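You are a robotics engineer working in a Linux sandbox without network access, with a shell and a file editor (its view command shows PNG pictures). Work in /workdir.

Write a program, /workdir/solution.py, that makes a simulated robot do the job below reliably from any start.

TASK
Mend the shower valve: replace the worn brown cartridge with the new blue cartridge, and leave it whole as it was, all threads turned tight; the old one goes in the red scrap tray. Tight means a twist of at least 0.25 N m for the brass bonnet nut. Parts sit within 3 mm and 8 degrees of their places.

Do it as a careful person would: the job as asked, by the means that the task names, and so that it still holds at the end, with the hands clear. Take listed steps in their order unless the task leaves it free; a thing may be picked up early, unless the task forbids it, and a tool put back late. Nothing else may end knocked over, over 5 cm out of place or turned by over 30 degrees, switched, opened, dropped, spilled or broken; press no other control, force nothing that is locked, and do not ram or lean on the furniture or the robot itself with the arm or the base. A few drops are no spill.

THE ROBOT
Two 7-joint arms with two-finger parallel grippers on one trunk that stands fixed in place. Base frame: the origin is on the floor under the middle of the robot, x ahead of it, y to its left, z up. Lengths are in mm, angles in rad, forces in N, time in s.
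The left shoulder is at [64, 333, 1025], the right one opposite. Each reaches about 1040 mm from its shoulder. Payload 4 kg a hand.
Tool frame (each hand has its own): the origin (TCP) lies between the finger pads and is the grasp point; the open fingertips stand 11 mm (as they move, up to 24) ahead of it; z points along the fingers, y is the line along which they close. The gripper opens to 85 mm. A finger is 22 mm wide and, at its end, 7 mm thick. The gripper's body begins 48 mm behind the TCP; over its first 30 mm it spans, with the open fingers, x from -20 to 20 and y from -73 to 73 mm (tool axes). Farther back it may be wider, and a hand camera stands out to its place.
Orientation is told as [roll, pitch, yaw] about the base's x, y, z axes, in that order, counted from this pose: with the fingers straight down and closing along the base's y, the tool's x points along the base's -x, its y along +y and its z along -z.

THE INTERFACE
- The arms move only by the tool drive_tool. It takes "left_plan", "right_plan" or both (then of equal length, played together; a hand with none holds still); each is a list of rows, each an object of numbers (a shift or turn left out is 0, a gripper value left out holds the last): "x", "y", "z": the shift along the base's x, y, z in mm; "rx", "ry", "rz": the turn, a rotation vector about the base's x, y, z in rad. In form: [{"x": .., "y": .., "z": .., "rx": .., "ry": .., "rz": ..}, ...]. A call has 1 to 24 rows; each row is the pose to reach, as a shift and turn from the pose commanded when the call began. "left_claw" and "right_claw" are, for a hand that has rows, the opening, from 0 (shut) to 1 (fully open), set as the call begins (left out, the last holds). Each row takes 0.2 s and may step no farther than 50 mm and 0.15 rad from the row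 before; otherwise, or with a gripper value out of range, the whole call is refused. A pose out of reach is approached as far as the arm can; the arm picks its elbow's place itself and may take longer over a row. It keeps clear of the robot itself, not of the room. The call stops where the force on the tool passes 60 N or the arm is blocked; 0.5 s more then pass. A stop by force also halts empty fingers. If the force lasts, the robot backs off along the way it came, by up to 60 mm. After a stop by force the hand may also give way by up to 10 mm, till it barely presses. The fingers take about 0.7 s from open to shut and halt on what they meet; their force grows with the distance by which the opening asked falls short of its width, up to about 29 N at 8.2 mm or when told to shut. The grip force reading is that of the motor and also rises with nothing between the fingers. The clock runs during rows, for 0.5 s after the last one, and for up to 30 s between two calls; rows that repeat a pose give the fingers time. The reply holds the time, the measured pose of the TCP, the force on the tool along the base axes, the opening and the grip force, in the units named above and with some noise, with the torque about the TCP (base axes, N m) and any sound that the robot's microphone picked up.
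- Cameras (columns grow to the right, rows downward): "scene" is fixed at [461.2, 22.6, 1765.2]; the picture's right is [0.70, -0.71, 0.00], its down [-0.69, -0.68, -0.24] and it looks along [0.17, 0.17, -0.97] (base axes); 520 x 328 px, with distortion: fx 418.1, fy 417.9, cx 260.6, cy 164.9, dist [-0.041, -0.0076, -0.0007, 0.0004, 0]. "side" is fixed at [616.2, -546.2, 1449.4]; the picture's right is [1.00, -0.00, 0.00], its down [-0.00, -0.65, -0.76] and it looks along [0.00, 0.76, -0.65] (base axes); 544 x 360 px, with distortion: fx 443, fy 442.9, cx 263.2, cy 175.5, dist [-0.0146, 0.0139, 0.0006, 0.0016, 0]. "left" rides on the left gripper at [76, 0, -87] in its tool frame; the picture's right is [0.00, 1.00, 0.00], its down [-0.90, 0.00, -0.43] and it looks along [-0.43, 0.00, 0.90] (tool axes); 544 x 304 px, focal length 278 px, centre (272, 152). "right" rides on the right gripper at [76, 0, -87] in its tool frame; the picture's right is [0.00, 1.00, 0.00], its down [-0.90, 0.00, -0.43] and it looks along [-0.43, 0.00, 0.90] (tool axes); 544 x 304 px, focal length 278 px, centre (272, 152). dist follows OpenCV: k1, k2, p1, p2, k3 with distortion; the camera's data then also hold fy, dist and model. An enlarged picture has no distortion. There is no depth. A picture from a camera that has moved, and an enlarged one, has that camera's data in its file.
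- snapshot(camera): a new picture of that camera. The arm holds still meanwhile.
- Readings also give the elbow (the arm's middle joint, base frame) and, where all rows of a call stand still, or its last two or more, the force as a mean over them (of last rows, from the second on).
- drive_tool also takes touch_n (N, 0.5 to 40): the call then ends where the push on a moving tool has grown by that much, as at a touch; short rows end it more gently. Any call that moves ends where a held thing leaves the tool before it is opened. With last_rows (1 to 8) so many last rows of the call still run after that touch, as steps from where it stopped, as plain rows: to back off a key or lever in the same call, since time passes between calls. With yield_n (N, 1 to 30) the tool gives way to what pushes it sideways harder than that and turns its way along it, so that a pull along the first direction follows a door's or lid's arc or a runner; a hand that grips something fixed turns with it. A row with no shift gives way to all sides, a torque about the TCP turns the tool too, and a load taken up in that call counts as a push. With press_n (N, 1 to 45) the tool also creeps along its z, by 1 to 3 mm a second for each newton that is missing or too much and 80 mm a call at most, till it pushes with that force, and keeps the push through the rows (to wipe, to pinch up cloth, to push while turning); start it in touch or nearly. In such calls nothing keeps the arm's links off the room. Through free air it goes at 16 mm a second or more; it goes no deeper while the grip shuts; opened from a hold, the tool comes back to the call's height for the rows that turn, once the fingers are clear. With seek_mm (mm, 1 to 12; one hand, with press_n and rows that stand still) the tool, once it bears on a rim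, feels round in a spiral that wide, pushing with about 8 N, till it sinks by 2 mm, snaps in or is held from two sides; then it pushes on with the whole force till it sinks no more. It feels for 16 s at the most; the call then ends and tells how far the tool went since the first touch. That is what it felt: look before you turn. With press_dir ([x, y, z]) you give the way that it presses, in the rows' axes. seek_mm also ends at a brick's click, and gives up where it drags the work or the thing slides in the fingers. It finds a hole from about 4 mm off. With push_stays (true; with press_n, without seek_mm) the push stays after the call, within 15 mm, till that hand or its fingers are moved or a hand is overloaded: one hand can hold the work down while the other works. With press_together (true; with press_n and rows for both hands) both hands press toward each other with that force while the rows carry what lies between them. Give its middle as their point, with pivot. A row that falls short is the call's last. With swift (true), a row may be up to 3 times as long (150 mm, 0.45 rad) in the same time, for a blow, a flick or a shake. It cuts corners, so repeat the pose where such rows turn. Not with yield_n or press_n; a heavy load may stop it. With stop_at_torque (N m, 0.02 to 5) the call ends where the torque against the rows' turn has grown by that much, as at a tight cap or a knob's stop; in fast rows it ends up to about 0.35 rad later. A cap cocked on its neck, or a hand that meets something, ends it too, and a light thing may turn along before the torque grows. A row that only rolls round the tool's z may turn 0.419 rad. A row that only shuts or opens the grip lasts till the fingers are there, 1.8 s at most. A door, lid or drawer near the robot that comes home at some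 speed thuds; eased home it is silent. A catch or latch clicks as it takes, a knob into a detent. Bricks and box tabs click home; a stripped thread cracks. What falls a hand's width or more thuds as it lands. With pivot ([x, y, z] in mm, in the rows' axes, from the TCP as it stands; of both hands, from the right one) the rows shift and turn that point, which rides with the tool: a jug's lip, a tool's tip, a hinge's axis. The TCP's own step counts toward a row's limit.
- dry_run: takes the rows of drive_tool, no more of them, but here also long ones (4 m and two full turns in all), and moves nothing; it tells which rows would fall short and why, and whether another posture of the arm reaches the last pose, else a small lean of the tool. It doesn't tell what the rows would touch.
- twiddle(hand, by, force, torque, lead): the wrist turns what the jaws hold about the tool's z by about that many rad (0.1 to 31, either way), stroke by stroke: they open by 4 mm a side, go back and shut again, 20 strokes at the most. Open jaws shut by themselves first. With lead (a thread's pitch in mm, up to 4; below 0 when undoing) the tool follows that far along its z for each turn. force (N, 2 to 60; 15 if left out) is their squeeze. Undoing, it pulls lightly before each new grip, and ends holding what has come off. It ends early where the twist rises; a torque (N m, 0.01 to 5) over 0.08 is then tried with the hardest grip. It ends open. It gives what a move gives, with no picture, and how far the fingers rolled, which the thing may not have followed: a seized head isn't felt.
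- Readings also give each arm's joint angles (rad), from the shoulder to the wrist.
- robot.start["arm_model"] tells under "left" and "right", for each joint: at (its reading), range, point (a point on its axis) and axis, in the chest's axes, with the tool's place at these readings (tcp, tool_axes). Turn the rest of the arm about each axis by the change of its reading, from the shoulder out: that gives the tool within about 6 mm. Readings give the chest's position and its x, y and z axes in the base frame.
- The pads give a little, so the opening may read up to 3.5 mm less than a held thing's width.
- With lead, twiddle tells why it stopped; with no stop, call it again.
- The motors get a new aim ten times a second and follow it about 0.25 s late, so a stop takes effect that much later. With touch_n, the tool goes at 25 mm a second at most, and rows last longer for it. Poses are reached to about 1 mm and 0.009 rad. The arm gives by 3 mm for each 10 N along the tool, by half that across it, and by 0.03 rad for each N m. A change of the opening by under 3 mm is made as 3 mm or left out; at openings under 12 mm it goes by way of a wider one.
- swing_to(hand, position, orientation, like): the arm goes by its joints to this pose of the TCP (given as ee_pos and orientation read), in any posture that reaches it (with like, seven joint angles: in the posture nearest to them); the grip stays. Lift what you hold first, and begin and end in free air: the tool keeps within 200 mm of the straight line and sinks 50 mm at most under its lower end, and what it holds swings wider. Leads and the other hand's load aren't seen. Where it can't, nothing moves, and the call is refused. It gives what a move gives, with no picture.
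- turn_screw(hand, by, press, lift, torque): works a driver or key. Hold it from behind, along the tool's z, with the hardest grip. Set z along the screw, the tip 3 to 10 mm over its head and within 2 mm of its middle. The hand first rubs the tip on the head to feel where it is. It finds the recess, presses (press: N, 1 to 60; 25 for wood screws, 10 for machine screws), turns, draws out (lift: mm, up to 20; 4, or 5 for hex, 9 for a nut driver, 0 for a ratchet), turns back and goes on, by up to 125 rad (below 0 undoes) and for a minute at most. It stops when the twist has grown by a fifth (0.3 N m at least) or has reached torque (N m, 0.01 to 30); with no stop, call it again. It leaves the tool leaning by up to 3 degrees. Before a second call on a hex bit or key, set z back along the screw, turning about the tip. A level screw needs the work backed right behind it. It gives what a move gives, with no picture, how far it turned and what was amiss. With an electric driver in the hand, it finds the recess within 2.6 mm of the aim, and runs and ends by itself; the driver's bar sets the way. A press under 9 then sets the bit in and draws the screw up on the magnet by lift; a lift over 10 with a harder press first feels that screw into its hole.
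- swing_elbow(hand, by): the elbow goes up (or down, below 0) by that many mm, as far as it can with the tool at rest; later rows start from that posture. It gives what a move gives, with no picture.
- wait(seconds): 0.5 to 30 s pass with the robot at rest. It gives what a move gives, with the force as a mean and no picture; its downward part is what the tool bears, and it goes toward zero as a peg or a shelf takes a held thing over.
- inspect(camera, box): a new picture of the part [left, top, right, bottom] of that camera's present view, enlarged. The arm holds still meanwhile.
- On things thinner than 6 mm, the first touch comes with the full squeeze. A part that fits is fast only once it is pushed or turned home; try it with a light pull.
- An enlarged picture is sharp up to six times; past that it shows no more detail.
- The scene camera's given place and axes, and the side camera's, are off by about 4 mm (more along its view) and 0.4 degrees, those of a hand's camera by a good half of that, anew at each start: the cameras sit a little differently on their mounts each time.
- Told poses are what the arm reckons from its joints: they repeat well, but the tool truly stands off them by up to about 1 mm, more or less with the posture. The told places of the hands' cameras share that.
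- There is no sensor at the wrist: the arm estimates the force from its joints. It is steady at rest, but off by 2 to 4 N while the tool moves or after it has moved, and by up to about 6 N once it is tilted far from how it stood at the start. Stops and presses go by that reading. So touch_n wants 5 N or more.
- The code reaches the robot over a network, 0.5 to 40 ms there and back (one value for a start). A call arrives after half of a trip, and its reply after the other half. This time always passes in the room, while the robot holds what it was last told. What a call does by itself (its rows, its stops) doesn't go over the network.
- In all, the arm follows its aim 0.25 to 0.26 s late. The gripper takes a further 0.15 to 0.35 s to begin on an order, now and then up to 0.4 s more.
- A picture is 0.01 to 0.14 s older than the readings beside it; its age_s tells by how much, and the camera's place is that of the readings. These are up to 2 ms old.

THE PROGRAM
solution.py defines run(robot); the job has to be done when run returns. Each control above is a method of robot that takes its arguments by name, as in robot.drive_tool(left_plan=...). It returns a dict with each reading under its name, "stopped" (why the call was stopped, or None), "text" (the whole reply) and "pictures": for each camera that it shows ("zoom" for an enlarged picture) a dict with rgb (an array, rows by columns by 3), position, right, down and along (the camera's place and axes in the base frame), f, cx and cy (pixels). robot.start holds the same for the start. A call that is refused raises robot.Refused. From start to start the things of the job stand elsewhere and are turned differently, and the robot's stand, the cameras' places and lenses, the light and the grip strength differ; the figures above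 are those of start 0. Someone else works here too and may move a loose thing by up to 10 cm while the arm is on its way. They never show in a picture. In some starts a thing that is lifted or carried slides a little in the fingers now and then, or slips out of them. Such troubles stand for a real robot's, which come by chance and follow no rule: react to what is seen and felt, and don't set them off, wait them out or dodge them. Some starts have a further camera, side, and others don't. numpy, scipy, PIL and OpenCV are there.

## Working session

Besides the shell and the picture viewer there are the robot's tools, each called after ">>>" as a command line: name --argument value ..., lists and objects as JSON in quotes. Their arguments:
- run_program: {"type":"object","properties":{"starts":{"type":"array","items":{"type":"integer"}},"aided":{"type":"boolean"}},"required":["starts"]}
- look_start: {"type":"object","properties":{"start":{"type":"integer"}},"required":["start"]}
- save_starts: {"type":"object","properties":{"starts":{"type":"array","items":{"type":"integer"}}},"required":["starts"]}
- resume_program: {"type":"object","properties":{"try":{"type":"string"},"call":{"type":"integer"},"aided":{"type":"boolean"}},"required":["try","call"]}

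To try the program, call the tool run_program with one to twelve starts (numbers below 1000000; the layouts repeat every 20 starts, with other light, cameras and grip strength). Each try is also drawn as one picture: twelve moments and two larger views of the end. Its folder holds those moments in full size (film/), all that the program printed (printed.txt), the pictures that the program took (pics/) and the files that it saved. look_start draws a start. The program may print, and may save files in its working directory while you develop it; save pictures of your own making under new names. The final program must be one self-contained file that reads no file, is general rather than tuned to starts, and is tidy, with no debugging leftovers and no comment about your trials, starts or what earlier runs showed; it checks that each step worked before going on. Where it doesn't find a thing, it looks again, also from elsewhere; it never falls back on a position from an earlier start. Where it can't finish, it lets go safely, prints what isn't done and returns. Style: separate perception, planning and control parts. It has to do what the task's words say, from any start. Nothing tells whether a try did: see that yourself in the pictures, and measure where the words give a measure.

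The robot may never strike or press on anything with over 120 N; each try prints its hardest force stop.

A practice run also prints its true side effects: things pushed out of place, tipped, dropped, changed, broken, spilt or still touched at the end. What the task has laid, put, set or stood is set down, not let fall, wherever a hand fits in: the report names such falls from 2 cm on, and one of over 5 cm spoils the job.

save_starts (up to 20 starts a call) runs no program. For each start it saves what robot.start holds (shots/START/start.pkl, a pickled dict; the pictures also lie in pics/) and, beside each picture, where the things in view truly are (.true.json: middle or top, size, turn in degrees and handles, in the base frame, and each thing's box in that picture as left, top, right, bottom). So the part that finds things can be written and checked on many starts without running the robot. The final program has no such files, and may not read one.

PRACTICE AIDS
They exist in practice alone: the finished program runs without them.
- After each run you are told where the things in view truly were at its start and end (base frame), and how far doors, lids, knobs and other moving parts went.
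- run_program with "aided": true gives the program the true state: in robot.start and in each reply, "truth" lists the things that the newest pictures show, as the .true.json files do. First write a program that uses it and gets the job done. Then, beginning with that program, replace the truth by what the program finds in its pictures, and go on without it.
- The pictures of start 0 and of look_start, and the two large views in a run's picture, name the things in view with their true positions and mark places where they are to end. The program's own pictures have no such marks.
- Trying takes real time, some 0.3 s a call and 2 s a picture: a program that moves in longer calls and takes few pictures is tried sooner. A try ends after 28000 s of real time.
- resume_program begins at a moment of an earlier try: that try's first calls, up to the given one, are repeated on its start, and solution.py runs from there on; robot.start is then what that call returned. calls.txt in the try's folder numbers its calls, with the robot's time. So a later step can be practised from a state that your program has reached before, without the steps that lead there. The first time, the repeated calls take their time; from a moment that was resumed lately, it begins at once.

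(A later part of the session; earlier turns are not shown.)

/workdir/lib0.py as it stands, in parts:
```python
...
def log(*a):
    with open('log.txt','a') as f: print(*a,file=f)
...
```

```bash
cd /workdir; cat > trouble.py <<'EOF'
import sys,glob,re,numpy as np
for d in sorted(glob.glob(sys.argv[1])):
    print('==',d); g=None
    for l in open(d+'/log.txt'):
        m=re.match(r'\s+(grip|lift|over|low) .*rel \[(.*?)\] dyaw (\d+) tilt (\d+)',l)
        if m:
            v=np.array(m[2].split()+[m[3],m[4]],float)
            if m[1]=='grip': g=v; gl=l
            elif np.abs((v-g+180)%360-180).max()>2: print(gl.rstrip()[:100]); print(l.rstrip()[:260]); g=v; gl=l
        elif l.startswith(('!!','{','tipped','Trace')) or ('X' in l and '[]' not in l): print(l.rstrip()[:260])
EOF
python3 trouble.py 'runs/015_*'
```

```text
== runs/015_start11
== runs/015_start13
    grip er handle t 20.1 rel [-29.  -0.   8.] dyaw 90 tilt 2 w 32.0
    lift er handle t 21.4 rel [-86. 131. 138.] dyaw 63 tilt 69 w 0.0 stopped in row 2 (left hand): the held thing left the tool; the commanded pose is now the measured one
   X ['stopped in row 2 (left hand): the held thing left the tool; the commanded pose is now the measured one']
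!! LOST lever handle
{'name': 'lever handle', 'centre': [537.0, -51.0, 755.0], 'size': [32.0, 91.0, 30.0], 'yaw': 104.0, 'tilt': 0, 'foot_top_z': [740.0, 770.0]}
!! MOVED red plug [506.0, -483.0, 746.0] -180.0 -> [554.0, -483.0, 746.0] 180.0 90 t 0
!! MOVED yellow plug [411.0, -483.0, 746.0] -180.0 -> [459.0, -483.0, 746.0] 180.0 90 t 0
!! MOVED yellow plug [459.0, -483.0, 746.0] 180.0 -> [411.0, -483.0, 746.0] -180.0 90 t 0
!! MOVED red plug [554.0, -483.0, 746.0] 180.0 -> [506.0, -483.0, 746.0] -180.0 90 t 0
!! MOVED red plug [506.0, -483.0, 746.0] -180.0 -> [554.0, -483.0, 746.0] 180.0 90 t 0
!! MOVED yellow plug [411.0, -483.0, 746.0] -180.0 -> [459.0, -483.0, 746.0] 180.0 90 t 0
!! MOVED yellow plug [459.0, -483.0, 746.0] 180.0 -> [411.0, -483.0, 746.0] -180.0 90 t 0
    grip er handle t 30.1 rel [28. -7. 10.] dyaw 284 tilt 0 w 31.6
    over er handle t 32.7 rel [-78.  62. 170.] dyaw 309 tilt 165 w 0.0 stopped in row 3 (left hand): the held thing left the tool; the commanded pose is now the measured one
   X ['heard: thud', 'stopped in row 3 (left hand): the held thing left the tool; the commanded pose is now the measured one']
!! LOST lever handle
{'name': 'lever handle', 'centre': [134.0, -123.0, 61.0], 'size': [32.0, 91.0, 30.0], 'yaw': 160.0, 'tilt': 179, 'foot_top_z': [45.0, 76.0]}
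== runs/015_start3
    grip er handle t 20.6 rel [-30.   0.   9.] dyaw 90 tilt 2 w 32.0
    lift er handle t 22.0 rel [-30.   1.  73.] dyaw 93 tilt 60 w 0.0 stopped in row 2 (left hand): the held thing left the tool; the commanded pose is now the measured one
   X ['stopped in row 2 (left hand): the held thing left the tool; the commanded pose is now the measured one']
!! LOST lever handle
{'name': 'lever handle', 'centre': [516.0, 108.0, 857.0], 'size': [32.0, 91.0, 30.0], 'yaw': -87.0, 'tilt': 60, 'foot_top_z': [810.0, 904.0]}
tipped lever handle {'name': 'lever handle', 'centre': [516.0, 108.0, 857.0], 'size': [32.0, 91.0, 30.0], 'yaw': -87.0, 'tilt': 60, 'foot_top_z': [810.0, 904.0]}
== runs/015_start4
!! MOVED yellow plug [361.0, -433.0, 746.0] -180.0 -> [409.0, -433.0, 746.0] 180.0 90 t 0
!! MOVED yellow plug [409.0, -433.0, 746.0] 180.0 -> [361.0, -433.0, 746.0] -180.0 90 t 0
!! MOVED yellow plug [361.0, -433.0, 746.0] -180.0 -> [409.0, -433.0, 746.0] 180.0 90 t 0
!! MOVED yellow plug [409.0, -433.0, 746.0] 180.0 -> [361.0, -433.0, 746.0] -180.0 90 t 0
!! MOVED yellow plug [361.0, -433.0, 746.0] -180.0 -> [409.0, -433.0, 746.0] 180.0 90 t 0
!! MOVED yellow plug [409.0, -433.0, 746.0] 180.0 -> [361.0, -433.0, 746.0] -180.0 90 t 0
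!! MOVED yellow plug [361.0, -433.0, 746.0] -180.0 -> [409.0, -433.0, 746.0] 180.0 90 t 0
!! MOVED yellow plug [409.0, -433.0, 746.0] 180.0 -> [361.0, -433.0, 746.0] -180.0 90 t 0
!! MOVED yellow plug [361.0, -433.0, 746.0] -180.0 -> [409.0, -433.0, 746.0] 180.0 90 t 0
!! MOVED yellow plug [409.0, -433.0, 746.0] 180.0 -> [361.0, -433.0, 746.0] -180.0 90 t 0
!! MOVED yellow plug [361.0, -433.0, 746.0] -180.0 -> [409.0, -433.0, 746.0] 180.0 90 t 0
!! MOVED yellow plug [409.0, -433.0, 746.0] 180.0 -> [361.0, -433.0, 746.0] -180.0 90 t 0
!! MOVED yellow plug [361.0, -433.0, 746.0] -180.0 -> [409.0, -433.0, 746.0] 180.0 90 t 0
!! MOVED yellow plug [409.0, -433.0, 746.0] 180.0 -> [361.0, -433.0, 746.0] -180.0 90 t 0
!! MOVED yellow plug [361.0, -433.0, 746.0] -180.0 -> [409.0, -433.0, 746.0] 180.0 90 t 0
!! MOVED yellow plug [409.0, -433.0, 746.0] 180.0 -> [361.0, -433.0, 746.0] -180.0 90 t 0
!! MOVED yellow plug [361.0, -433.0, 746.0] -180.0 -> [409.0, -433.0, 746.0] 180.0 90 t 0
!! MOVED yellow plug [409.0, -433.0, 746.0] 180.0 -> [361.0, -433.0, 746.0] -180.0 90 t 0
!! MOVED yellow plug [361.0, -433.0, 746.0] -180.0 -> [409.0, -433.0, 746.0] 180.0 90 t 0
!! MOVED yellow plug [409.0, -433.0, 746.0] 180.0 -> [361.0, -433.0, 746.0] -180.0 90 t 0
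!! MOVED yellow plug [361.0, -433.0, 746.0] -180.0 -> [409.0, -433.0, 746.0] 180.0 90 t 0
!! MOVED yellow plug [409.0, -433.0, 746.0] 180.0 -> [361.0, -433.0, 746.0] -180.0 90 t 0
!! MOVED yellow plug [361.0, -433.0, 746.0] -180.0 -> [409.0, -433.0, 746.0] 180.0 90 t 0
!! MOVED yellow plug [409.0, -433.0, 746.0] 180.0 -> [361.0, -433.0, 746.0] -180.0 90 t 0
!! MOVED yellow plug [361.0, -433.0, 746.0] -180.0 -> [409.0, -433.0, 746.0] 180.0 90 t 0
!! MOVED yellow plug [409.0, -433.0, 746.0] 180.0 -> [361.0, -433.0, 746.0] -180.0 90 t 0
!! MOVED yellow plug [361.0, -433.0, 746.0] -180.0 -> [409.0, -433.0, 746.0] 180.0 90 t 0
!! MOVED yellow plug [409.0, -433.0, 746.0] 180.0 -> [361.0, -433.0, 746.0] -180.0 90 t 0
!! MOVED yellow plug [361.0, -433.0, 746.0] -180.0 -> [409.0, -433.0, 746.0] 180.0 90 t 0
!! MOVED yellow plug [409.0, -433.0, 746.0] 180.0 -> [361.0, -433.0, 746.0] -180.0 90 t 0
!! MOVED yellow plug [361.0, -433.0, 746.0] -180.0 -> [409.0, -433.0, 746.0] 180.0 90 t 0
!! MOVED yellow plug [409.0, -433.0, 746.0] 180.0 -> [361.0, -433.0, 746.0] -180.0 90 t 0
!! MOVED yellow plug [361.0, -433.0, 746.0] -180.0 -> [409.0, -433.0, 746.0] 180.0 90 t 0
!! MOVED yellow plug [409.0, -433.0, 746.0] 180.0 -> [361.0, -433.0, 746.0] -180.0 90 t 0
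!! MOVED yellow plug [361.0, -433.0, 746.0] -180.0 -> [409.0, -433.0, 746.0] 180.0 90 t 0
!! MOVED yellow plug [409.0, -433.0, 746.0] 180.0 -> [361.0, -433.0, 746.0] -180.0 90 t 0
!! MOVED yellow plug [361.0, -433.0, 746.0] -180.0 -> [409.0, -433.0, 746.0] 180.0 90 t 0
!! MOVED yellow plug [409.0, -433.0, 746.0] 180.0 -> [361.0, -433.0, 746.0] -180.0 90 t 0
!! MOVED yellow plug [361.0, -433.0, 746.0] -180.0 -> [409.0, -433.0, 746.0] 180.0 90 t 0
!! MOVED yellow plug [409.0, -433.0, 746.0] 180.0 -> [361.0, -433.0, 746.0] -180.0 90 t 0
!! MOVED yellow plug [361.0, -433.0, 746.0] -180.0 -> [409.0, -433.0, 746.0] 180.0 90 t 0
!! MOVED yellow plug [409.0, -433.0, 746.0] 180.0 -> [361.0, -433.0, 746.0] -180.0 90 t 0
!! MOVED yellow plug [361.0, -433.0, 746.0] -180.0 -> [409.0, -433.0, 746.0] 180.0 90 t 0
!! MOVED yellow plug [409.0, -433.0, 746.0] 180.0 -> [361.0, -433.0, 746.0] -180.0 90 t 0
!! MOVED yellow plug [361.0, -433.0, 746.0] -180.0 -> [409.0, -433.0, 746.0] 180.0 90 t 0
!! MOVED yellow plug [409.0, -433.0, 746.0] 180.0 -> [361.0, -433.0, 746.0] -180.0 90 t 0
!! MOVED yellow plug [361.0, -433.0, 746.0] -180.0 -> [409.0, -433.0, 746.0] 180.0 90 t 0
!! MOVED yellow plug [409.0, -433.0, 746.0] 180.0 -> [361.0, -433.0, 746.0] -180.0 90 t 0
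!! MOVED yellow plug [361.0, -433.0, 746.0] -180.0 -> [409.0, -433.0, 746.0] 180.0 90 t 0
!! MOVED yellow plug [409.0, -433.0, 746.0] 180.0 -> [361.0, -433.0, 746.0] -180.0 90 t 0
!! MOVED yellow plug [361.0, -433.0, 746.0] -180.0 -> [409.0, -433.0, 746.0] 180.0 90 t 0
!! MOVED yellow plug [409.0, -433.0, 746.0] 180.0 -> [361.0, -433.0, 746.0] -180.0 90 t 0
!! MOVED yellow plug [361.0, -433.0, 746.0] -180.0 -> [409.0, -433.0, 746.0] 180.0 90 t 0
!! MOVED yellow plug [409.0, -433.0, 746.0] 180.0 -> [361.0, -433.0, 746.0] -180.0 90 t 0
!! MOVED yellow plug [361.0, -433.0, 746.0] -180.0 -> [409.0, -433.0, 746.0] 180.0 90 t 0
!! MOVED yellow plug [409.0, -433.0, 746.0] 180.0 -> [361.0, -433.0, 746.0] -180.0 90 t 0
!! MOVED yellow plug [361.0, -433.0, 746.0] -180.0 -> [409.0, -433.0, 746.0] 180.0 90 t 0
!! MOVED yellow plug [409.0, -433.0, 746.0] 180.0 -> [361.0, -433.0, 746.0] -180.0 90 t 0
!! MOVED yellow plug [361.0, -433.0, 746.0] -180.0 -> [409.0, -433.0, 746.0] 180.0 90 t 0
!! MOVED yellow plug [409.0, -433.0, 746.0] 180.0 -> [361.0, -433.0, 746.0] -180.0 90 t 0
!! MOVED yellow plug [361.0, -433.0, 746.0] -180.0 -> [409.0, -433.0, 746.0] 180.0 90 t 0
!! MOVED yellow plug [409.0, -433.0, 746.0] 180.0 -> [361.0, -433.0, 746.0] -180.0 90 t 0
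!! MOVED yellow plug [361.0, -433.0, 746.0] -180.0 -> [409.0, -433.0, 746.0] 180.0 90 t 0
!! MOVED yellow plug [409.0, -433.0, 746.0] 180.0 -> [361.0, -433.0, 746.0] -180.0 90 t 0
!! MOVED yellow plug [361.0, -433.0, 746.0] -180.0 -> [409.0, -433.0, 746.0] 180.0 90 t 0
!! MOVED yellow plug [409.0, -433.0, 746.0] 180.0 -> [361.0, -433.0, 746.0] -180.0 90 t 0
!! MOVED yellow plug [361.0, -433.0, 746.0] -180.0 -> [409.0, -433.0, 746.0] 180.0 90 t 0
!! MOVED yellow plug [409.0, -433.0, 746.0] 180.0 -> [361.0, -433.0, 746.0] -180.0 90 t 0
!! MOVED yellow plug [361.0, -433.0, 746.0] -180.0 -> [409.0, -433.0, 746.0] 180.0 90 t 0
!! MOVED yellow plug [409.0, -433.0, 746.0] 180.0 -> [361.0, -433.0, 746.0] -180.0 90 t 0
!! MOVED yellow plug [361.0, -433.0, 746.0] -180.0 -> [409.0, -433.0, 746.0] 180.0 90 t 0
!! MOVED yellow plug [409.0, -433.0, 746.0] 180.0 -> [361.0, -433.0, 746.0] -180.0 90 t 0
!! MOVED yellow plug [361.0, -433.0, 746.0] -180.0 -> [409.0, -433.0, 746.0] 180.0 90 t 0
!! MOVED yellow plug [409.0, -433.0, 746.0] 180.0 -> [361.0, -433.0, 746.0] -180.0 90 t 0
!! MOVED yellow plug [361.0, -433.0, 746.0] -180.0 -> [409.0, -433.0, 746.0] 180.0 90 t 0
!! MOVED yellow plug [409.0, -433.0, 746.0] 180.0 -> [361.0, -433.0, 746.0] -180.0 90 t 0
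!! MOVED yellow plug [361.0, -433.0, 746.0] -180.0 -> [409.0, -433.0, 746.0] 180.0 90 t 0
!! MOVED yellow plug [409.0, -433.0, 746.0] 180.0 -> [361.0, -433.0, 746.0] -180.0 90 t 0
!! MOVED yellow plug [361.0, -433.0, 746.0] -180.0 -> [409.0, -433.0, 746.0] 180.0 90 t 0
!! MOVED yellow plug [409.0, -433.0, 746.0] 180.0 -> [361.0, -433.0, 746.0] -180.0 90 t 0
!! MOVED yellow plug [361.0, -433.0, 746.0] -180.0 -> [409.0, -433.0, 746.0] 180.0 90 t 0
!! MOVED yellow plug [409.0, -433.0, 746.0] 180.0 -> [361.0, -433.0, 746.0] -180.0 90 t 0
!! MOVED yellow plug [361.0, -433.0, 746.0] -180.0 -> [409.0, -433.0, 746.0] 180.0 90 t 0
!! MOVED yellow plug [409.0, -433.0, 746.0] 180.0 -> [361.0, -433.0, 746.0] -180.0 90 t 0
!! MOVED yellow plug [361.0, -433.0, 746.0] -180.0 -> [409.0, -433.0, 746.0] 180.0 90 t 0
!! MOVED yellow plug [409.0, -433.0, 746.0] 180.0 -> [361.0, -433.0, 746.0] -180.0 90 t 0
!! MOVED yellow plug [361.0, -433.0, 746.0] -180.0 -> [409.0, -433.0, 746.0] 180.0 90 t 0
!! MOVED yellow plug [409.0, -433.0, 746.0] 180.0 -> [361.0, -433.0, 746.0] -180.0 90 t 0
!! MOVED yellow plug [361.0, -433.0, 746.0] -180.0 -> [409.0, -433.0, 746.0] 180.0 90 t 0
!! MOVED yellow plug [409.0, -433.0, 746.0] 180.0 -> [361.0, -433.0, 746.0] -180.0 90 t 0
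!! MOVED yellow plug [361.0, -433.0, 746.0] -180.0 -> [409.0, -433.0, 746.0] 180.0 90 t 0
!! MOVED yellow plug [409.0, -433.0, 746.0] 180.0 -> [361.0, -433.0, 746.0] -180.0 90 t 0
!! MOVED yellow plug [361.0, -433.0, 746.0] -180.0 -> [409.0, -433.0, 746.0] 180.0 90 t 0
!! MOVED yellow plug [409.0, -433.0, 746.0] 180.0 -> [361.0, -433.0, 746.0] -180.0 90 t 0
!! MOVED yellow plug [361.0, -433.0, 746.0] -180.0 -> [409.0, -433.0, 746.0] 180.0 90 t 0
!! MOVED yellow plug [409.0, -433.0, 746.0] 180.0 -> [361.0, -433.0, 746.0] -180.0 90 t 0
!! MOVED yellow plug [361.0, -433.0, 746.0] -180.0 -> [409.0, -433.0, 746.0] 180.0 90 t 0
!! MOVED yellow plug [409.0, -433.0, 746.0] 180.0 -> [361.0, -433.0, 746.0] -180.0 90 t 0
!! MOVED yellow plug [361.0, -433.0, 746.0] -180.0 -> [409.0, -433.0, 746.0] 180.0 90 t 0
!! MOVED yellow plug [409.0, -433.0, 746.0] 180.0 -> [361.0, -433.0, 746.0] -180.0 90 t 0
!! MOVED yellow plug [361.0, -433.0, 746.0] -180.0 -> [409.0, -433.0, 746.0] 180.0 90 t 0
!! MOVED yellow plug [409.0, -433.0, 746.0] 180.0 -> [361.0, -433.0, 746.0] -180.0 90 t 0
!! MOVED yellow plug [361.0, -433.0, 746.0] -180.0 -> [409.0, -433.0, 746.0] 180.0 90 t 0
!! MOVED yellow plug [409.0, -433.0, 746.0] 180.0 -> [361.0, -433.0, 746.0] -180.0 90 t 0
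!! MOVED yellow plug [361.0, -433.0, 746.0] -180.0 -> [409.0, -433.0, 746.0] 180.0 90 t 0
!! MOVED yellow plug [409.0, -433.0, 746.0] 180.0 -> [361.0, -433.0, 746.0] -180.0 90 t 0
!! MOVED yellow plug [361.0, -433.0, 746.0] -180.0 -> [409.0, -433.0, 746.0] 180.0 90 t 0
!! MOVED yellow plug [409.0, -433.0, 746.0] 180.0 -> [361.0, -433.0, 746.0] -180.0 90 t 0
!! MOVED yellow plug [361.0, -433.0, 746.0] -180.0 -> [409.0, -433.0, 746.0] 180.0 90 t 0
!! MOVED yellow plug [409.0, -433.0, 746.0] 180.0 -> [361.0, -433.0, 746.0] -180.0 90 t 0
!! MOVED yellow plug [361.0, -433.0, 746.0] -180.0 -> [409.0, -433.0, 746.0] 180.0 90 t 0
== runs/015_start5
!! MOVED yellow plug [411.0, -433.0, 746.0] -180.0 -> [459.0, -433.0, 746.0] 180.0 90 t 0
!! MOVED yellow plug [459.0, -433.0, 746.0] 180.0 -> [411.0, -433.0, 746.0] -180.0 90 t 0
!! MOVED yellow plug [411.0, -433.0, 746.0] -180.0 -> [459.0, -433.0, 746.0] 180.0 90 t 0
!! MOVED yellow plug [459.0, -433.0, 746.0] 180.0 -> [411.0, -433.0, 746.0] -180.0 90 t 0
!! MOVED yellow plug [411.0, -433.0, 746.0] -180.0 -> [459.0, -433.0, 746.0] 180.0 90 t 0
!! MOVED yellow plug [459.0, -433.0, 746.0] 180.0 -> [411.0, -433.0, 746.0] -180.0 90 t 0
!! MOVED yellow plug [411.0, -433.0, 746.0] -180.0 -> [459.0, -433.0, 746.0] 180.0 90 t 0
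!! MOVED yellow plug [459.0, -433.0, 746.0] 180.0 -> [411.0, -433.0, 746.0] -180.0 90 t 0
!! MOVED yellow plug [411.0, -433.0, 746.0] -180.0 -> [459.0, -433.0, 746.0] 180.0 90 t 0
!! MOVED yellow plug [459.0, -433.0, 746.0] 180.0 -> [411.0, -433.0, 746.0] -180.0 90 t 0
!! MOVED yellow plug [411.0, -433.0, 746.0] -180.0 -> [459.0, -433.0, 746.0] 180.0 90 t 0
!! MOVED yellow plug [459.0, -433.0, 746.0] 180.0 -> [411.0, -433.0, 746.0] -180.0 90 t 0
!! MOVED yellow plug [411.0, -433.0, 746.0] -180.0 -> [459.0, -433.0, 746.0] 180.0 90 t 0
!! MOVED yellow plug [459.0, -433.0, 746.0] 180.0 -> [411.0, -433.0, 746.0] -180.0 90 t 0
!! MOVED yellow plug [411.0, -433.0, 746.0] -180.0 -> [459.0, -433.0, 746.0] 180.0 90 t 0
!! MOVED yellow plug [459.0, -433.0, 746.0] 180.0 -> [411.0, -433.0, 746.0] -180.0 90 t 0
!! MOVED yellow plug [411.0, -433.0, 746.0] -180.0 -> [459.0, -433.0, 746.0] 180.0 90 t 0
!! MOVED yellow plug [459.0, -433.0, 746.0] 180.0 -> [411.0, -433.0, 746.0] -180.0 90 t 0
!! MOVED yellow plug [411.0, -433.0, 746.0] -180.0 -> [459.0, -433.0, 746.0] 180.0 90 t 0
!! MOVED yellow plug [459.0, -433.0, 746.0] 180.0 -> [411.0, -433.0, 746.0] -180.0 90 t 0
!! MOVED yellow plug [411.0, -433.0, 746.0] -180.0 -> [459.0, -433.0, 746.0] 180.0 90 t 0
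!! MOVED yellow plug [459.0, -433.0, 746.0] 180.0 -> [411.0, -433.0, 746.0] -180.0 90 t 0
!! MOVED yellow plug [411.0, -433.0, 746.0] -180.0 -> [459.0, -433.0, 746.0] 180.0 90 t 0
!! MOVED yellow plug [459.0, -433.0, 746.0] 180.0 -> [411.0, -433.0, 746.0] -180.0 90 t 0
!! MOVED yellow plug [411.0, -433.0, 746.0] -180.0 -> [459.0, -433.0, 746.0] 180.0 90 t 0
!! MOVED yellow plug [459.0, -433.0, 746.0] 180.0 -> [411.0, -433.0, 746.0] -180.0 90 t 0
!! MOVED yellow plug [411.0, -433.0, 746.0] -180.0 -> [459.0, -433.0, 746.0] 180.0 90 t 0
!! MOVED yellow plug [459.0, -433.0, 746.0] 180.0 -> [411.0, -433.0, 746.0] -180.0 90 t 0
!! MOVED yellow plug [411.0, -433.0, 746.0] -180.0 -> [459.0, -433.0, 746.0] 180.0 90 t 0
< truncated lines 170-324 >
... 0
!! MOVED red plug [406.0, -383.0, 746.0] -180.0 -> [454.0, -383.0, 746.0] 180.0 90 t 0
!! MOVED red plug [454.0, -383.0, 746.0] 180.0 -> [406.0, -383.0, 746.0] -180.0 90 t 0
!! MOVED red plug [406.0, -383.0, 746.0] -180.0 -> [454.0, -383.0, 746.0] 180.0 90 t 0
!! MOVED red plug [454.0, -383.0, 746.0] 180.0 -> [406.0, -383.0, 746.0] -180.0 90 t 0
!! MOVED red plug [406.0, -383.0, 746.0] -180.0 -> [454.0, -383.0, 746.0] 180.0 90 t 0
!! MOVED red plug [454.0, -383.0, 746.0] 180.0 -> [406.0, -383.0, 746.0] -180.0 90 t 0
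!! MOVED red plug [406.0, -383.0, 746.0] -180.0 -> [454.0, -383.0, 746.0] 180.0 90 t 0
!! MOVED red plug [454.0, -383.0, 746.0] 180.0 -> [406.0, -383.0, 746.0] -180.0 90 t 0
!! MOVED red plug [406.0, -383.0, 746.0] -180.0 -> [454.0, -383.0, 746.0] 180.0 90 t 0
!! MOVED red plug [454.0, -383.0, 746.0] 180.0 -> [406.0, -383.0, 746.0] -180.0 90 t 0
!! MOVED red plug [406.0, -383.0, 746.0] -180.0 -> [454.0, -383.0, 746.0] 180.0 90 t 0
!! MOVED red plug [454.0, -383.0, 746.0] 180.0 -> [406.0, -383.0, 746.0] -180.0 90 t 0
!! MOVED red plug [406.0, -383.0, 746.0] -180.0 -> [454.0, -383.0, 746.0] 180.0 90 t 0
!! MOVED red plug [454.0, -383.0, 746.0] 180.0 -> [406.0, -383.0, 746.0] -180.0 90 t 0
!! MOVED red plug [406.0, -383.0, 746.0] -180.0 -> [454.0, -383.0, 746.0] 180.0 90 t 0
!! MOVED red plug [454.0, -383.0, 746.0] 180.0 -> [406.0, -383.0, 746.0] -180.0 90 t 0
!! MOVED red plug [406.0, -383.0, 746.0] -180.0 -> [454.0, -383.0, 746.0] 180.0 90 t 0
!! MOVED red plug [454.0, -383.0, 746.0] 180.0 -> [406.0, -383.0, 746.0] -180.0 90 t 0
!! MOVED red plug [406.0, -383.0, 746.0] -180.0 -> [454.0, -383.0, 746.0] 180.0 90 t 0
!! MOVED red plug [454.0, -383.0, 746.0] 180.0 -> [406.0, -383.0, 746.0] -180.0 90 t 0
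!! MOVED red plug [406.0, -383.0, 746.0] -180.0 -> [454.0, -383.0, 746.0] 180.0 90 t 0
!! MOVED red plug [454.0, -383.0, 746.0] 180.0 -> [406.0, -383.0, 746.0] -180.0 90 t 0
!! MOVED red plug [406.0, -383.0, 746.0] -180.0 -> [454.0, -383.0, 746.0] 180.0 90 t 0
!! MOVED red plug [454.0, -383.0, 746.0] 180.0 -> [406.0, -383.0, 746.0] -180.0 90 t 0
!! MOVED red plug [406.0, -383.0, 746.0] -180.0 -> [454.0, -383.0, 746.0] 180.0 90 t 0
!! MOVED red plug [454.0, -383.0, 746.0] 180.0 -> [406.0, -383.0, 746.0] -180.0 90 t 0
!! MOVED red plug [406.0, -383.0, 746.0] -180.0 -> [454.0, -383.0, 746.0] 180.0 90 t 0
!! MOVED red plug [454.0, -383.0, 746.0] 180.0 -> [406.0, -383.0, 746.0] -180.0 90 t 0
!! MOVED red plug [406.0, -383.0, 746.0] -180.0 -> [454.0, -383.0, 746.0] 180.0 90 t 0
!! MOVED red plug [454.0, -383.0, 746.0] 180.0 -> [406.0, -383.0, 746.0] -180.0 90 t 0
!! MOVED red plug [406.0, -383.0, 746.0] -180.0 -> [454.0, -383.0, 746.0] 180.0 90 t 0
!! MOVED red plug [454.0, -383.0, 746.0] 180.0 -> [406.0, -383.0, 746.0] -180.0 90 t 0
!! MOVED red plug [406.0, -383.0, 746.0] -180.0 -> [454.0, -383.0, 746.0] 180.0 90 t 0
!! MOVED red plug [454.0, -383.0, 746.0] 180.0 -> [406.0, -383.0, 746.0] -180.0 90 t 0
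!! MOVED red plug [406.0, -383.0, 746.0] -180.0 -> [454.0, -383.0, 746.0] 180.0 90 t 0
!! MOVED red plug [454.0, -383.0, 746.0] 180.0 -> [406.0, -383.0, 746.0] -180.0 90 t 0
!! MOVED red plug [406.0, -383.0, 746.0] -180.0 -> [454.0, -383.0, 746.0] 180.0 90 t 0
!! MOVED red plug [454.0, -383.0, 746.0] 180.0 -> [406.0, -383.0, 746.0] -180.0 90 t 0
!! MOVED red plug [406.0, -383.0, 746.0] -180.0 -> [454.0, -383.0, 746.0] 180.0 90 t 0
!! MOVED red plug [454.0, -383.0, 746.0] 180.0 -> [406.0, -383.0, 746.0] -180.0 90 t 0
!! MOVED red plug [406.0, -383.0, 746.0] -180.0 -> [454.0, -383.0, 746.0] 180.0 90 t 0
== runs/015_start7
== runs/015_start9
!! MOVED yellow plug [361.0, -483.0, 746.0] -180.0 -> [409.0, -483.0, 746.0] 180.0 90 t 0
!! MOVED yellow plug [409.0, -483.0, 746.0] 180.0 -> [361.0, -483.0, 746.0] -180.0 90 t 0
!! MOVED yellow plug [361.0, -483.0, 746.0] -180.0 -> [409.0, -483.0, 746.0] 180.0 90 t 0
!! MOVED yellow plug [409.0, -483.0, 746.0] 180.0 -> [361.0, -483.0, 746.0] -180.0 90 t 0
!! MOVED yellow plug [361.0, -483.0, 746.0] -180.0 -> [409.0, -483.0, 746.0] 180.0 90 t 0
!! MOVED yellow plug [409.0, -483.0, 746.0] 180.0 -> [361.0, -483.0, 746.0] -180.0 90 t 0
!! MOVED yellow plug [361.0, -483.0, 746.0] -180.0 -> [409.0, -483.0, 746.0] 180.0 90 t 0
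!! MOVED yellow plug [409.0, -483.0, 746.0] 180.0 -> [361.0, -483.0, 746.0] -180.0 90 t 0
!! MOVED yellow plug [361.0, -483.0, 746.0] -180.0 -> [409.0, -483.0, 746.0] 180.0 90 t 0
!! MOVED yellow plug [409.0, -483.0, 746.0] 180.0 -> [361.0, -483.0, 746.0] -180.0 90 t 0
!! MOVED yellow plug [361.0, -483.0, 746.0] -180.0 -> [409.0, -483.0, 746.0] 180.0 90 t 0
!! MOVED yellow plug [409.0, -483.0, 746.0] 180.0 -> [361.0, -483.0, 746.0] -180.0 90 t 0
!! MOVED yellow plug [361.0, -483.0, 746.0] -180.0 -> [409.0, -483.0, 746.0] 180.0 90 t 0
!! MOVED yellow plug [409.0, -483.0, 746.0] 180.0 -> [361.0, -483.0, 746.0] -180.0 90 t 0
!! MOVED yellow plug [361.0, -483.0, 746.0] -180.0 -> [409.0, -483.0, 746.0] 180.0 90 t 0
!! MOVED yellow plug [409.0, -483.0, 746.0] 180.0 -> [361.0, -483.0, 746.0] -180.0 90 t 0
!! MOVED yellow plug [361.0, -483.0, 746.0] -180.0 -> [409.0, -483.0, 746.0] 180.0 90 t 0
!! MOVED yellow plug [409.0, -483.0, 746.0] 180.0 -> [361.0, -483.0, 746.0] -180.0 90 t 0
!! MOVED yellow plug [361.0, -483.0, 746.0] -180.0 -> [409.0, -483.0, 746.0] 180.0 90 t 0
!! MOVED yellow plug [409.0, -483.0, 746.0] 180.0 -> [361.0, -483.0, 746.0] -180.0 90 t 0
!! MOVED yellow plug [361.0, -483.0, 746.0] -180.0 -> [409.0, -483.0, 746.0] 180.0 90 t 0
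!! MOVED yellow plug [409.0, -483.0, 746.0] 180.0 -> [361.0, -483.0, 746.0] -180.0 90 t 0
!! MOVED yellow plug [361.0, -483.0, 746.0] -180.0 -> [409.0, -483.0, 746.0] 180.0 90 t 0
!! MOVED yellow plug [409.0, -483.0, 746.0] 180.0 -> [361.0, -483.0, 746.0] -180.0 90 t 0
!! MOVED yellow plug [361.0, -483.0, 746.0] -180.0 -> [409.0, -483.0, 746.0] 180.0 90 t 0
!! MOVED yellow plug [409.0, -483.0, 746.0] 180.0 -> [361.0, -483.0, 746.0] -180.0 90 t 0
!! MOVED yellow plug [361.0, -483.0, 746.0] -180.0 -> [409.0, -483.0, 746.0] 180.0 90 t 0
!! MOVED yellow plug [409.0, -483.0, 746.0] 180.0 -> [361.0, -483.0, 746.0] -180.0 90 t 0
!! MOVED yellow plug [361.0, -483.0, 746.0] -180.0 -> [409.0, -483.0, 746.0] 180.0 90 t 0
!! MOVED yellow plug [409.0, -483.0, 746.0] 180.0 -> [361.0, -483.0, 746.0] -180.0 90 t 0
!! MOVED yellow plug [361.0, -483.0, 746.0] -180.0 -> [409.0, -483.0, 746.0] 180.0 90 t 0
!! MOVED yellow plug [409.0, -483.0, 746.0] 180.0 -> [361.0, -483.0, 746.0] -180.0 90 t 0
!! MOVED yellow plug [361.0, -483.0, 746.0] -180.0 -> [409.0, -483.0, 746.0] 180.0 90 t 0
!! MOVED yellow plug [409.0, -483.0, 746.0] 180.0 -> [361.0, -483.0, 746.0] -180.0 90 t 0
!! MOVED yellow plug [361.0, -483.0, 746.0] -180.0 -> [409.0, -483.0, 746.0] 180.0 90 t 0
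!! MOVED yellow plug [409.0, -483.0, 746.0] 180.0 -> [361.0, -483.0, 746.0] -180.0 90 t 0
!! MOVED yellow plug [361.0, -483.0, 746.0] -180.0 -> [409.0, -483.0, 746.0] 180.0 90 t 0
!! MOVED yellow plug [409.0, -483.0, 746.0] 180.0 -> [361.0, -483.0, 746.0] -180.0 90 t 0
!! MOVED yellow plug [361.0, -483.0, 746.0] -180.0 -> [409.0, -483.0, 746.0] 180.0 90 t 0
!! MOVED yellow plug [409.0, -483.0, 746.0] 180.0 -> [361.0, -483.0, 746.0] -180.0 90 t 0
!! MOVED yellow plug [361.0, -483.0, 746.0] -180.0 -> [409.0, -483.0, 746.0] 180.0 90 t 0
!! MOVED yellow plug [409.0, -483.0, 746.0] 180.0 -> [361.0, -483.0, 746.0] -180.0 90 t 0
!! MOVED yellow plug [361.0, -483.0, 746.0] -180.0 -> [409.0, -483.0, 746.0] 180.0 90 t 0
!! MOVED yellow plug [409.0, -483.0, 746.0] 180.0 -> [361.0, -483.0, 746.0] -180.0 90 t 0
!! MOVED yellow plug [361.0, -483.0, 746.0] -180.0 -> [409.0, -483.0, 746.0] 180.0 90 t 0
!! MOVED yellow plug [409.0, -483.0, 746.0] 180.0 -> [361.0, -483.0, 746.0] -180.0 90 t 0
!! MOVED yellow plug [361.0, -483.0, 746.0] -180.0 -> [409.0, -483.0, 746.0] 180.0 90 t 0
!! MOVED yellow plug [409.0, -483.0, 746.0] 180.0 -> [361.0, -483.0, 746.0] -180.0 90 t 0
!! MOVED yellow plug [361.0, -483.0, 746.0] -180.0 -> [409.0, -483.0, 746.0] 180.0 90 t 0
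!! MOVED yellow plug [409.0, -483.0, 746.0] 180.0 -> [361.0, -483.0, 746.0] -180.0 90 t 0
!! MOVED yellow plug [361.0, -483.0, 746.0] -180.0 -> [409.0, -483.0, 746.0] 180.0 90 t 0
!! MOVED yellow plug [409.0, -483.0, 746.0] 180.0 -> [361.0, -483.0, 746.0] -180.0 90 t 0
!! MOVED yellow plug [361.0, -483.0, 746.0] -180.0 -> [409.0, -483.0, 746.0] 180.0 90 t 0
!! MOVED yellow plug [409.0, -483.0, 746.0] 180.0 -> [361.0, -483.0, 746.0] -180.0 90 t 0
!! MOVED yellow plug [361.0, -483.0, 746.0] -180.0 -> [409.0, -483.0, 746.0] 180.0 90 t 0
!! MOVED yellow plug [409.0, -483.0, 746.0] 180.0 -> [361.0, -483.0, 746.0] -180.0 90 t 0
!! MOVED yellow plug [361.0, -483.0, 746.0] -180.0 -> [409.0, -483.0, 746.0] 180.0 90 t 0
!! MOVED yellow plug [409.0, -483.0, 746.0] 180.0 -> [361.0, -483.0, 746.0] -180.0 90 t 0
!! MOVED yellow plug [361.0, -483.0, 746.0] -180.0 -> [409.0, -483.0, 746.0] 180.0 90 t 0
!! MOVED yellow plug [409.0, -483.0, 746.0] 180.0 -> [361.0, -483.0, 746.0] -180.0 90 t 0
!! MOVED yellow plug [361.0, -483.0, 746.0] -180.0 -> [409.0, -483.0, 746.0] 180.0 90 t 0
!! MOVED yellow plug [409.0, -483.0, 746.0] 180.0 -> [361.0, -483.0, 746.0] -180.0 90 t 0
!! MOVED yellow plug [361.0, -483.0, 746.0] -180.0 -> [409.0, -483.0, 746.0] 180.0 90 t 0
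!! MOVED yellow plug [409.0, -483.0, 746.0] 180.0 -> [361.0, -483.0, 746.0] -180.0 90 t 0
!! MOVED yellow plug [361.0, -483.0, 746.0] -180.0 -> [409.0, -483.0, 746.0] 180.0 90 t 0
!! MOVED chrome sleeve [361.0, 225.0, 763.0] -88.0 -> [364.0, 171.0, 763.0] -88.0 0 t 0
!! MOVED yellow plug [409.0, -483.0, 746.0] 180.0 -> [361.0, -483.0, 746.0] -180.0 90 t 0
!! MOVED yellow plug [361.0, -483.0, 746.0] -180.0 -> [409.0, -483.0, 746.0] 180.0 90 t 0
!! MOVED yellow plug [409.0, -483.0, 746.0] 180.0 -> [361.0, -483.0, 746.0] -180.0 90 t 0
!! MOVED yellow plug [361.0, -483.0, 746.0] -180.0 -> [409.0, -483.0, 746.0] 180.0 90 t 0
!! LOST chrome sleeve
!! MOVED yellow plug [409.0, -483.0, 746.0] 180.0 -> [361.0, -483.0, 746.0] -180.0 90 t 0
!! MOVED yellow plug [361.0, -483.0, 746.0] -180.0 -> [409.0, -483.0, 746.0] 180.0 90 t 0
!! MOVED yellow plug [409.0, -483.0, 746.0] 180.0 -> [361.0, -483.0, 746.0] -180.0 90 t 0
!! MOVED yellow plug [361.0, -483.0, 746.0] -180.0 -> [409.0, -483.0, 746.0] 180.0 90 t 0
!! MOVED yellow plug [409.0, -483.0, 746.0] 180.0 -> [361.0, -483.0, 746.0] -180.0 90 t 0
!! MOVED yellow plug [361.0, -483.0, 746.0] -180.0 -> [409.0, -483.0, 746.0] 180.0 90 t 0
{'name': 'chrome sleeve', 'centre': [364.0, 171.0, 763.0], 'size': [56.0, 56.0, 46.0], 'yaw': -88.0, 'tilt': 0, 'foot_top_z': [740.0, 786.0]}
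!! MOVED yellow plug [409.0, -483.0, 746.0] 180.0 -> [361.0, -483.0, 746.0] -180.0 90 t 0
!! MOVED yellow plug [361.0, -483.0, 746.0] -180.0 -> [409.0, -483.0, 746.0] 180.0 90 t 0
!! MOVED yellow plug [409.0, -483.0, 746.0] 180.0 -> [361.0, -483.0, 746.0] -180.0 90 t 0
!! MOVED yellow plug [361.0, -483.0, 746.0] -180.0 -> [409.0, -483.0, 746.0] 180.0 90 t 0
!! MOVED yellow plug [409.0, -483.0, 746.0] 180.0 -> [361.0, -483.0, 746.0] -180.0 90 t 0
!! MOVED yellow plug [361.0, -483.0, 746.0] -180.0 -> [409.0, -483.0, 746.0] 180.0 90 t 0
!! MOVED yellow plug [409.0, -483.0, 746.0] 180.0 -> [361.0, -483.0, 746.0] -180.0 90 t 0
!! MOVED yellow plug [361.0, -483.0, 746.0] -180.0 -> [409.0, -483.0, 746.0] 180.0 90 t 0
!! MOVED yellow plug [409.0, -483.0, 746.0] 180.0 -> [361.0, -483.0, 746.0] -180.0 90 t 0
!! MOVED yellow plug [361.0, -483.0, 746.0] -180.0 -> [409.0, -483.0, 746.0] 180.0 90 t 0
!! MOVED yellow plug [409.0, -483.0, 746.0] 180.0 -> [361.0, -483.0, 746.0] -180.0 90 t 0
!! MOVED yellow plug [361.0, -483.0, 746.0] -180.0 -> [409.0, -483.0, 746.0] 180.0 90 t 0
!! MOVED yellow plug [409.0, -483.0, 746.0] 180.0 -> [361.0, -483.0, 746.0] -180.0 90 t 0
!! MOVED yellow plug [361.0, -483.0, 746.0] -180.0 -> [409.0, -483.0, 746.0] 180.0 90 t 0
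!! MOVED yellow plug [409.0, -483.0, 746.0] 180.0 -> [361.0, -483.0, 746.0] -180.0 90 t 0
!! MOVED yellow plug [361.0, -483.0, 746.0] -180.0 -> [409.0, -483.0, 746.0] 180.0 90 t 0
!! MOVED yellow plug [409.0, -483.0, 746.0] 180.0 -> [361.0, -483.0, 746.0] -180.0 90 t 0
!! MOVED yellow plug [361.0, -483.0, 746.0] -180.0 -> [409.0, -483.0, 746.0] 180.0 90 t 0
!! MOVED yellow plug [409.0, -483.0, 746.0] 180.0 -> [361.0, -483.0, 746.0] -180.0 90 t 0
!! MOVED yellow plug [361.0, -483.0, 746.0] -180.0 -> [409.0, -483.0, 746.0] 180.0 90 t 0
!! MOVED yellow plug [409.0, -483.0, 746.0] 180.0 -> [361.0, -483.0, 746.0] -180.0 90 t 0
!! MOVED yellow plug [361.0, -483.0, 746.0] -180.0 -> [409.0, -483.0, 746.0] 180.0 90 t 0
!! MOVED yellow plug [409.0, -483.0, 746.0] 180.0 -> [361.0, -483.0, 746.0] -180.0 90 t 0
!! MOVED yellow plug [361.0, -483.0, 746.0] -180.0 -> [409.0, -483.0, 746.0] 180.0 90 t 0
!! MOVED yellow plug [409.0, -483.0, 746.0] 180.0 -> [361.0, -483.0, 746.0] -180.0 90 t 0
!! MOVED yellow plug [361.0, -483.0, 746.0] -180.0 -> [409.0, -483.0, 746.0] 180.0 90 t 0
!! MOVED yellow plug [409.0, -483.0, 746.0] 180.0 -> [361.0, -483.0, 746.0] -180.0 90 t 0
!! MOVED yellow plug [361.0, -483.0, 746.0] -180.0 -> [409.0, -483.0, 746.0] 180.0 90 t 0
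!! MOVED yellow plug [409.0, -483.0, 746.0] 180.0 -> [361.0, -483.0, 746.0] -180.0 90 t 0
!! MOVED yellow plug [361.0, -483.0, 746.0] -180.0 -> [409.0, -483.0, 746.0] 180.0 90 t 0
!! MOVED yellow plug [409.0, -483.0, 746.0] 180.0 -> [361.0, -483.0, 746.0] -180.0 90 t 0
!! MOVED yellow plug [361.0, -483.0, 746.0] -180.0 -> [409.0, -483.0, 746.0] 180.0 90 t 0
!! MOVED yellow plug [409.0, -483.0, 746.0] 180.0 -> [361.0, -483.0, 746.0] -180.0 90 t 0
!! MOVED yellow plug [361.0, -483.0, 746.0] -180.0 -> [409.0, -483.0, 746.0] 180.0 90 t 0
!! MOVED yellow plug [409.0, -483.0, 746.0] 180.0 -> [361.0, -483.0, 746.0] -180.0 90 t 0
!! MOVED yellow plug [361.0, -483.0, 746.0] -180.0 -> [409.0, -483.0, 746.0] 180.0 90 t 0
!! MOVED yellow plug [409.0, -483.0, 746.0] 180.0 -> [361.0, -483.0, 746.0] -180.0 90 t 0
!! MOVED yellow plug [361.0, -483.0, 746.0] -180.0 -> [409.0, -483.0, 746.0] 180.0 90 t 0
!! MOVED yellow plug [409.0, -483.0, 746.0] 180.0 -> [361.0, -483.0, 746.0] -180.0 90 t 0
!! MOVED yellow plug [361.0, -483.0, 746.0] -180.0 -> [409.0, -483.0, 746.0] 180.0 90 t 0
!! MOVED yellow plug [409.0, -483.0, 746.0] 180.0 -> [361.0, -483.0, 746.0] -180.0 90 t 0
!! MOVED yellow plug [361.0, -483.0, 746.0] -180.0 -> [409.0, -483.0, 746.0] 180.0 90 t 0
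!! MOVED yellow plug [409.0, -483.0, 746.0] 180.0 -> [361.0, -483.0, 746.0] -180.0 90 t 0
!! MOVED yellow plug [361.0, -483.0, 746.0] -180.0 -> [409.0, -483.0, 746.0] 180.0 90 t 0
!! MOVED yellow plug [409.0, -483.0, 746.0] 180.0 -> [361.0, -483.0, 746.0] -180.0 90 t 0
!! MOVED yellow plug [361.0, -483.0, 746.0] -180.0 -> [409.0, -483.0, 746.0] 180.0 90 t 0
!! MOVED yellow plug [409.0, -483.0, 746.0] 180.0 -> [361.0, -483.0, 746.0] -180.0 90 t 0
!! MOVED yellow plug [361.0, -483.0, 746.0] -180.0 -> [409.0, -483.0, 746.0] 180.0 90 t 0
```

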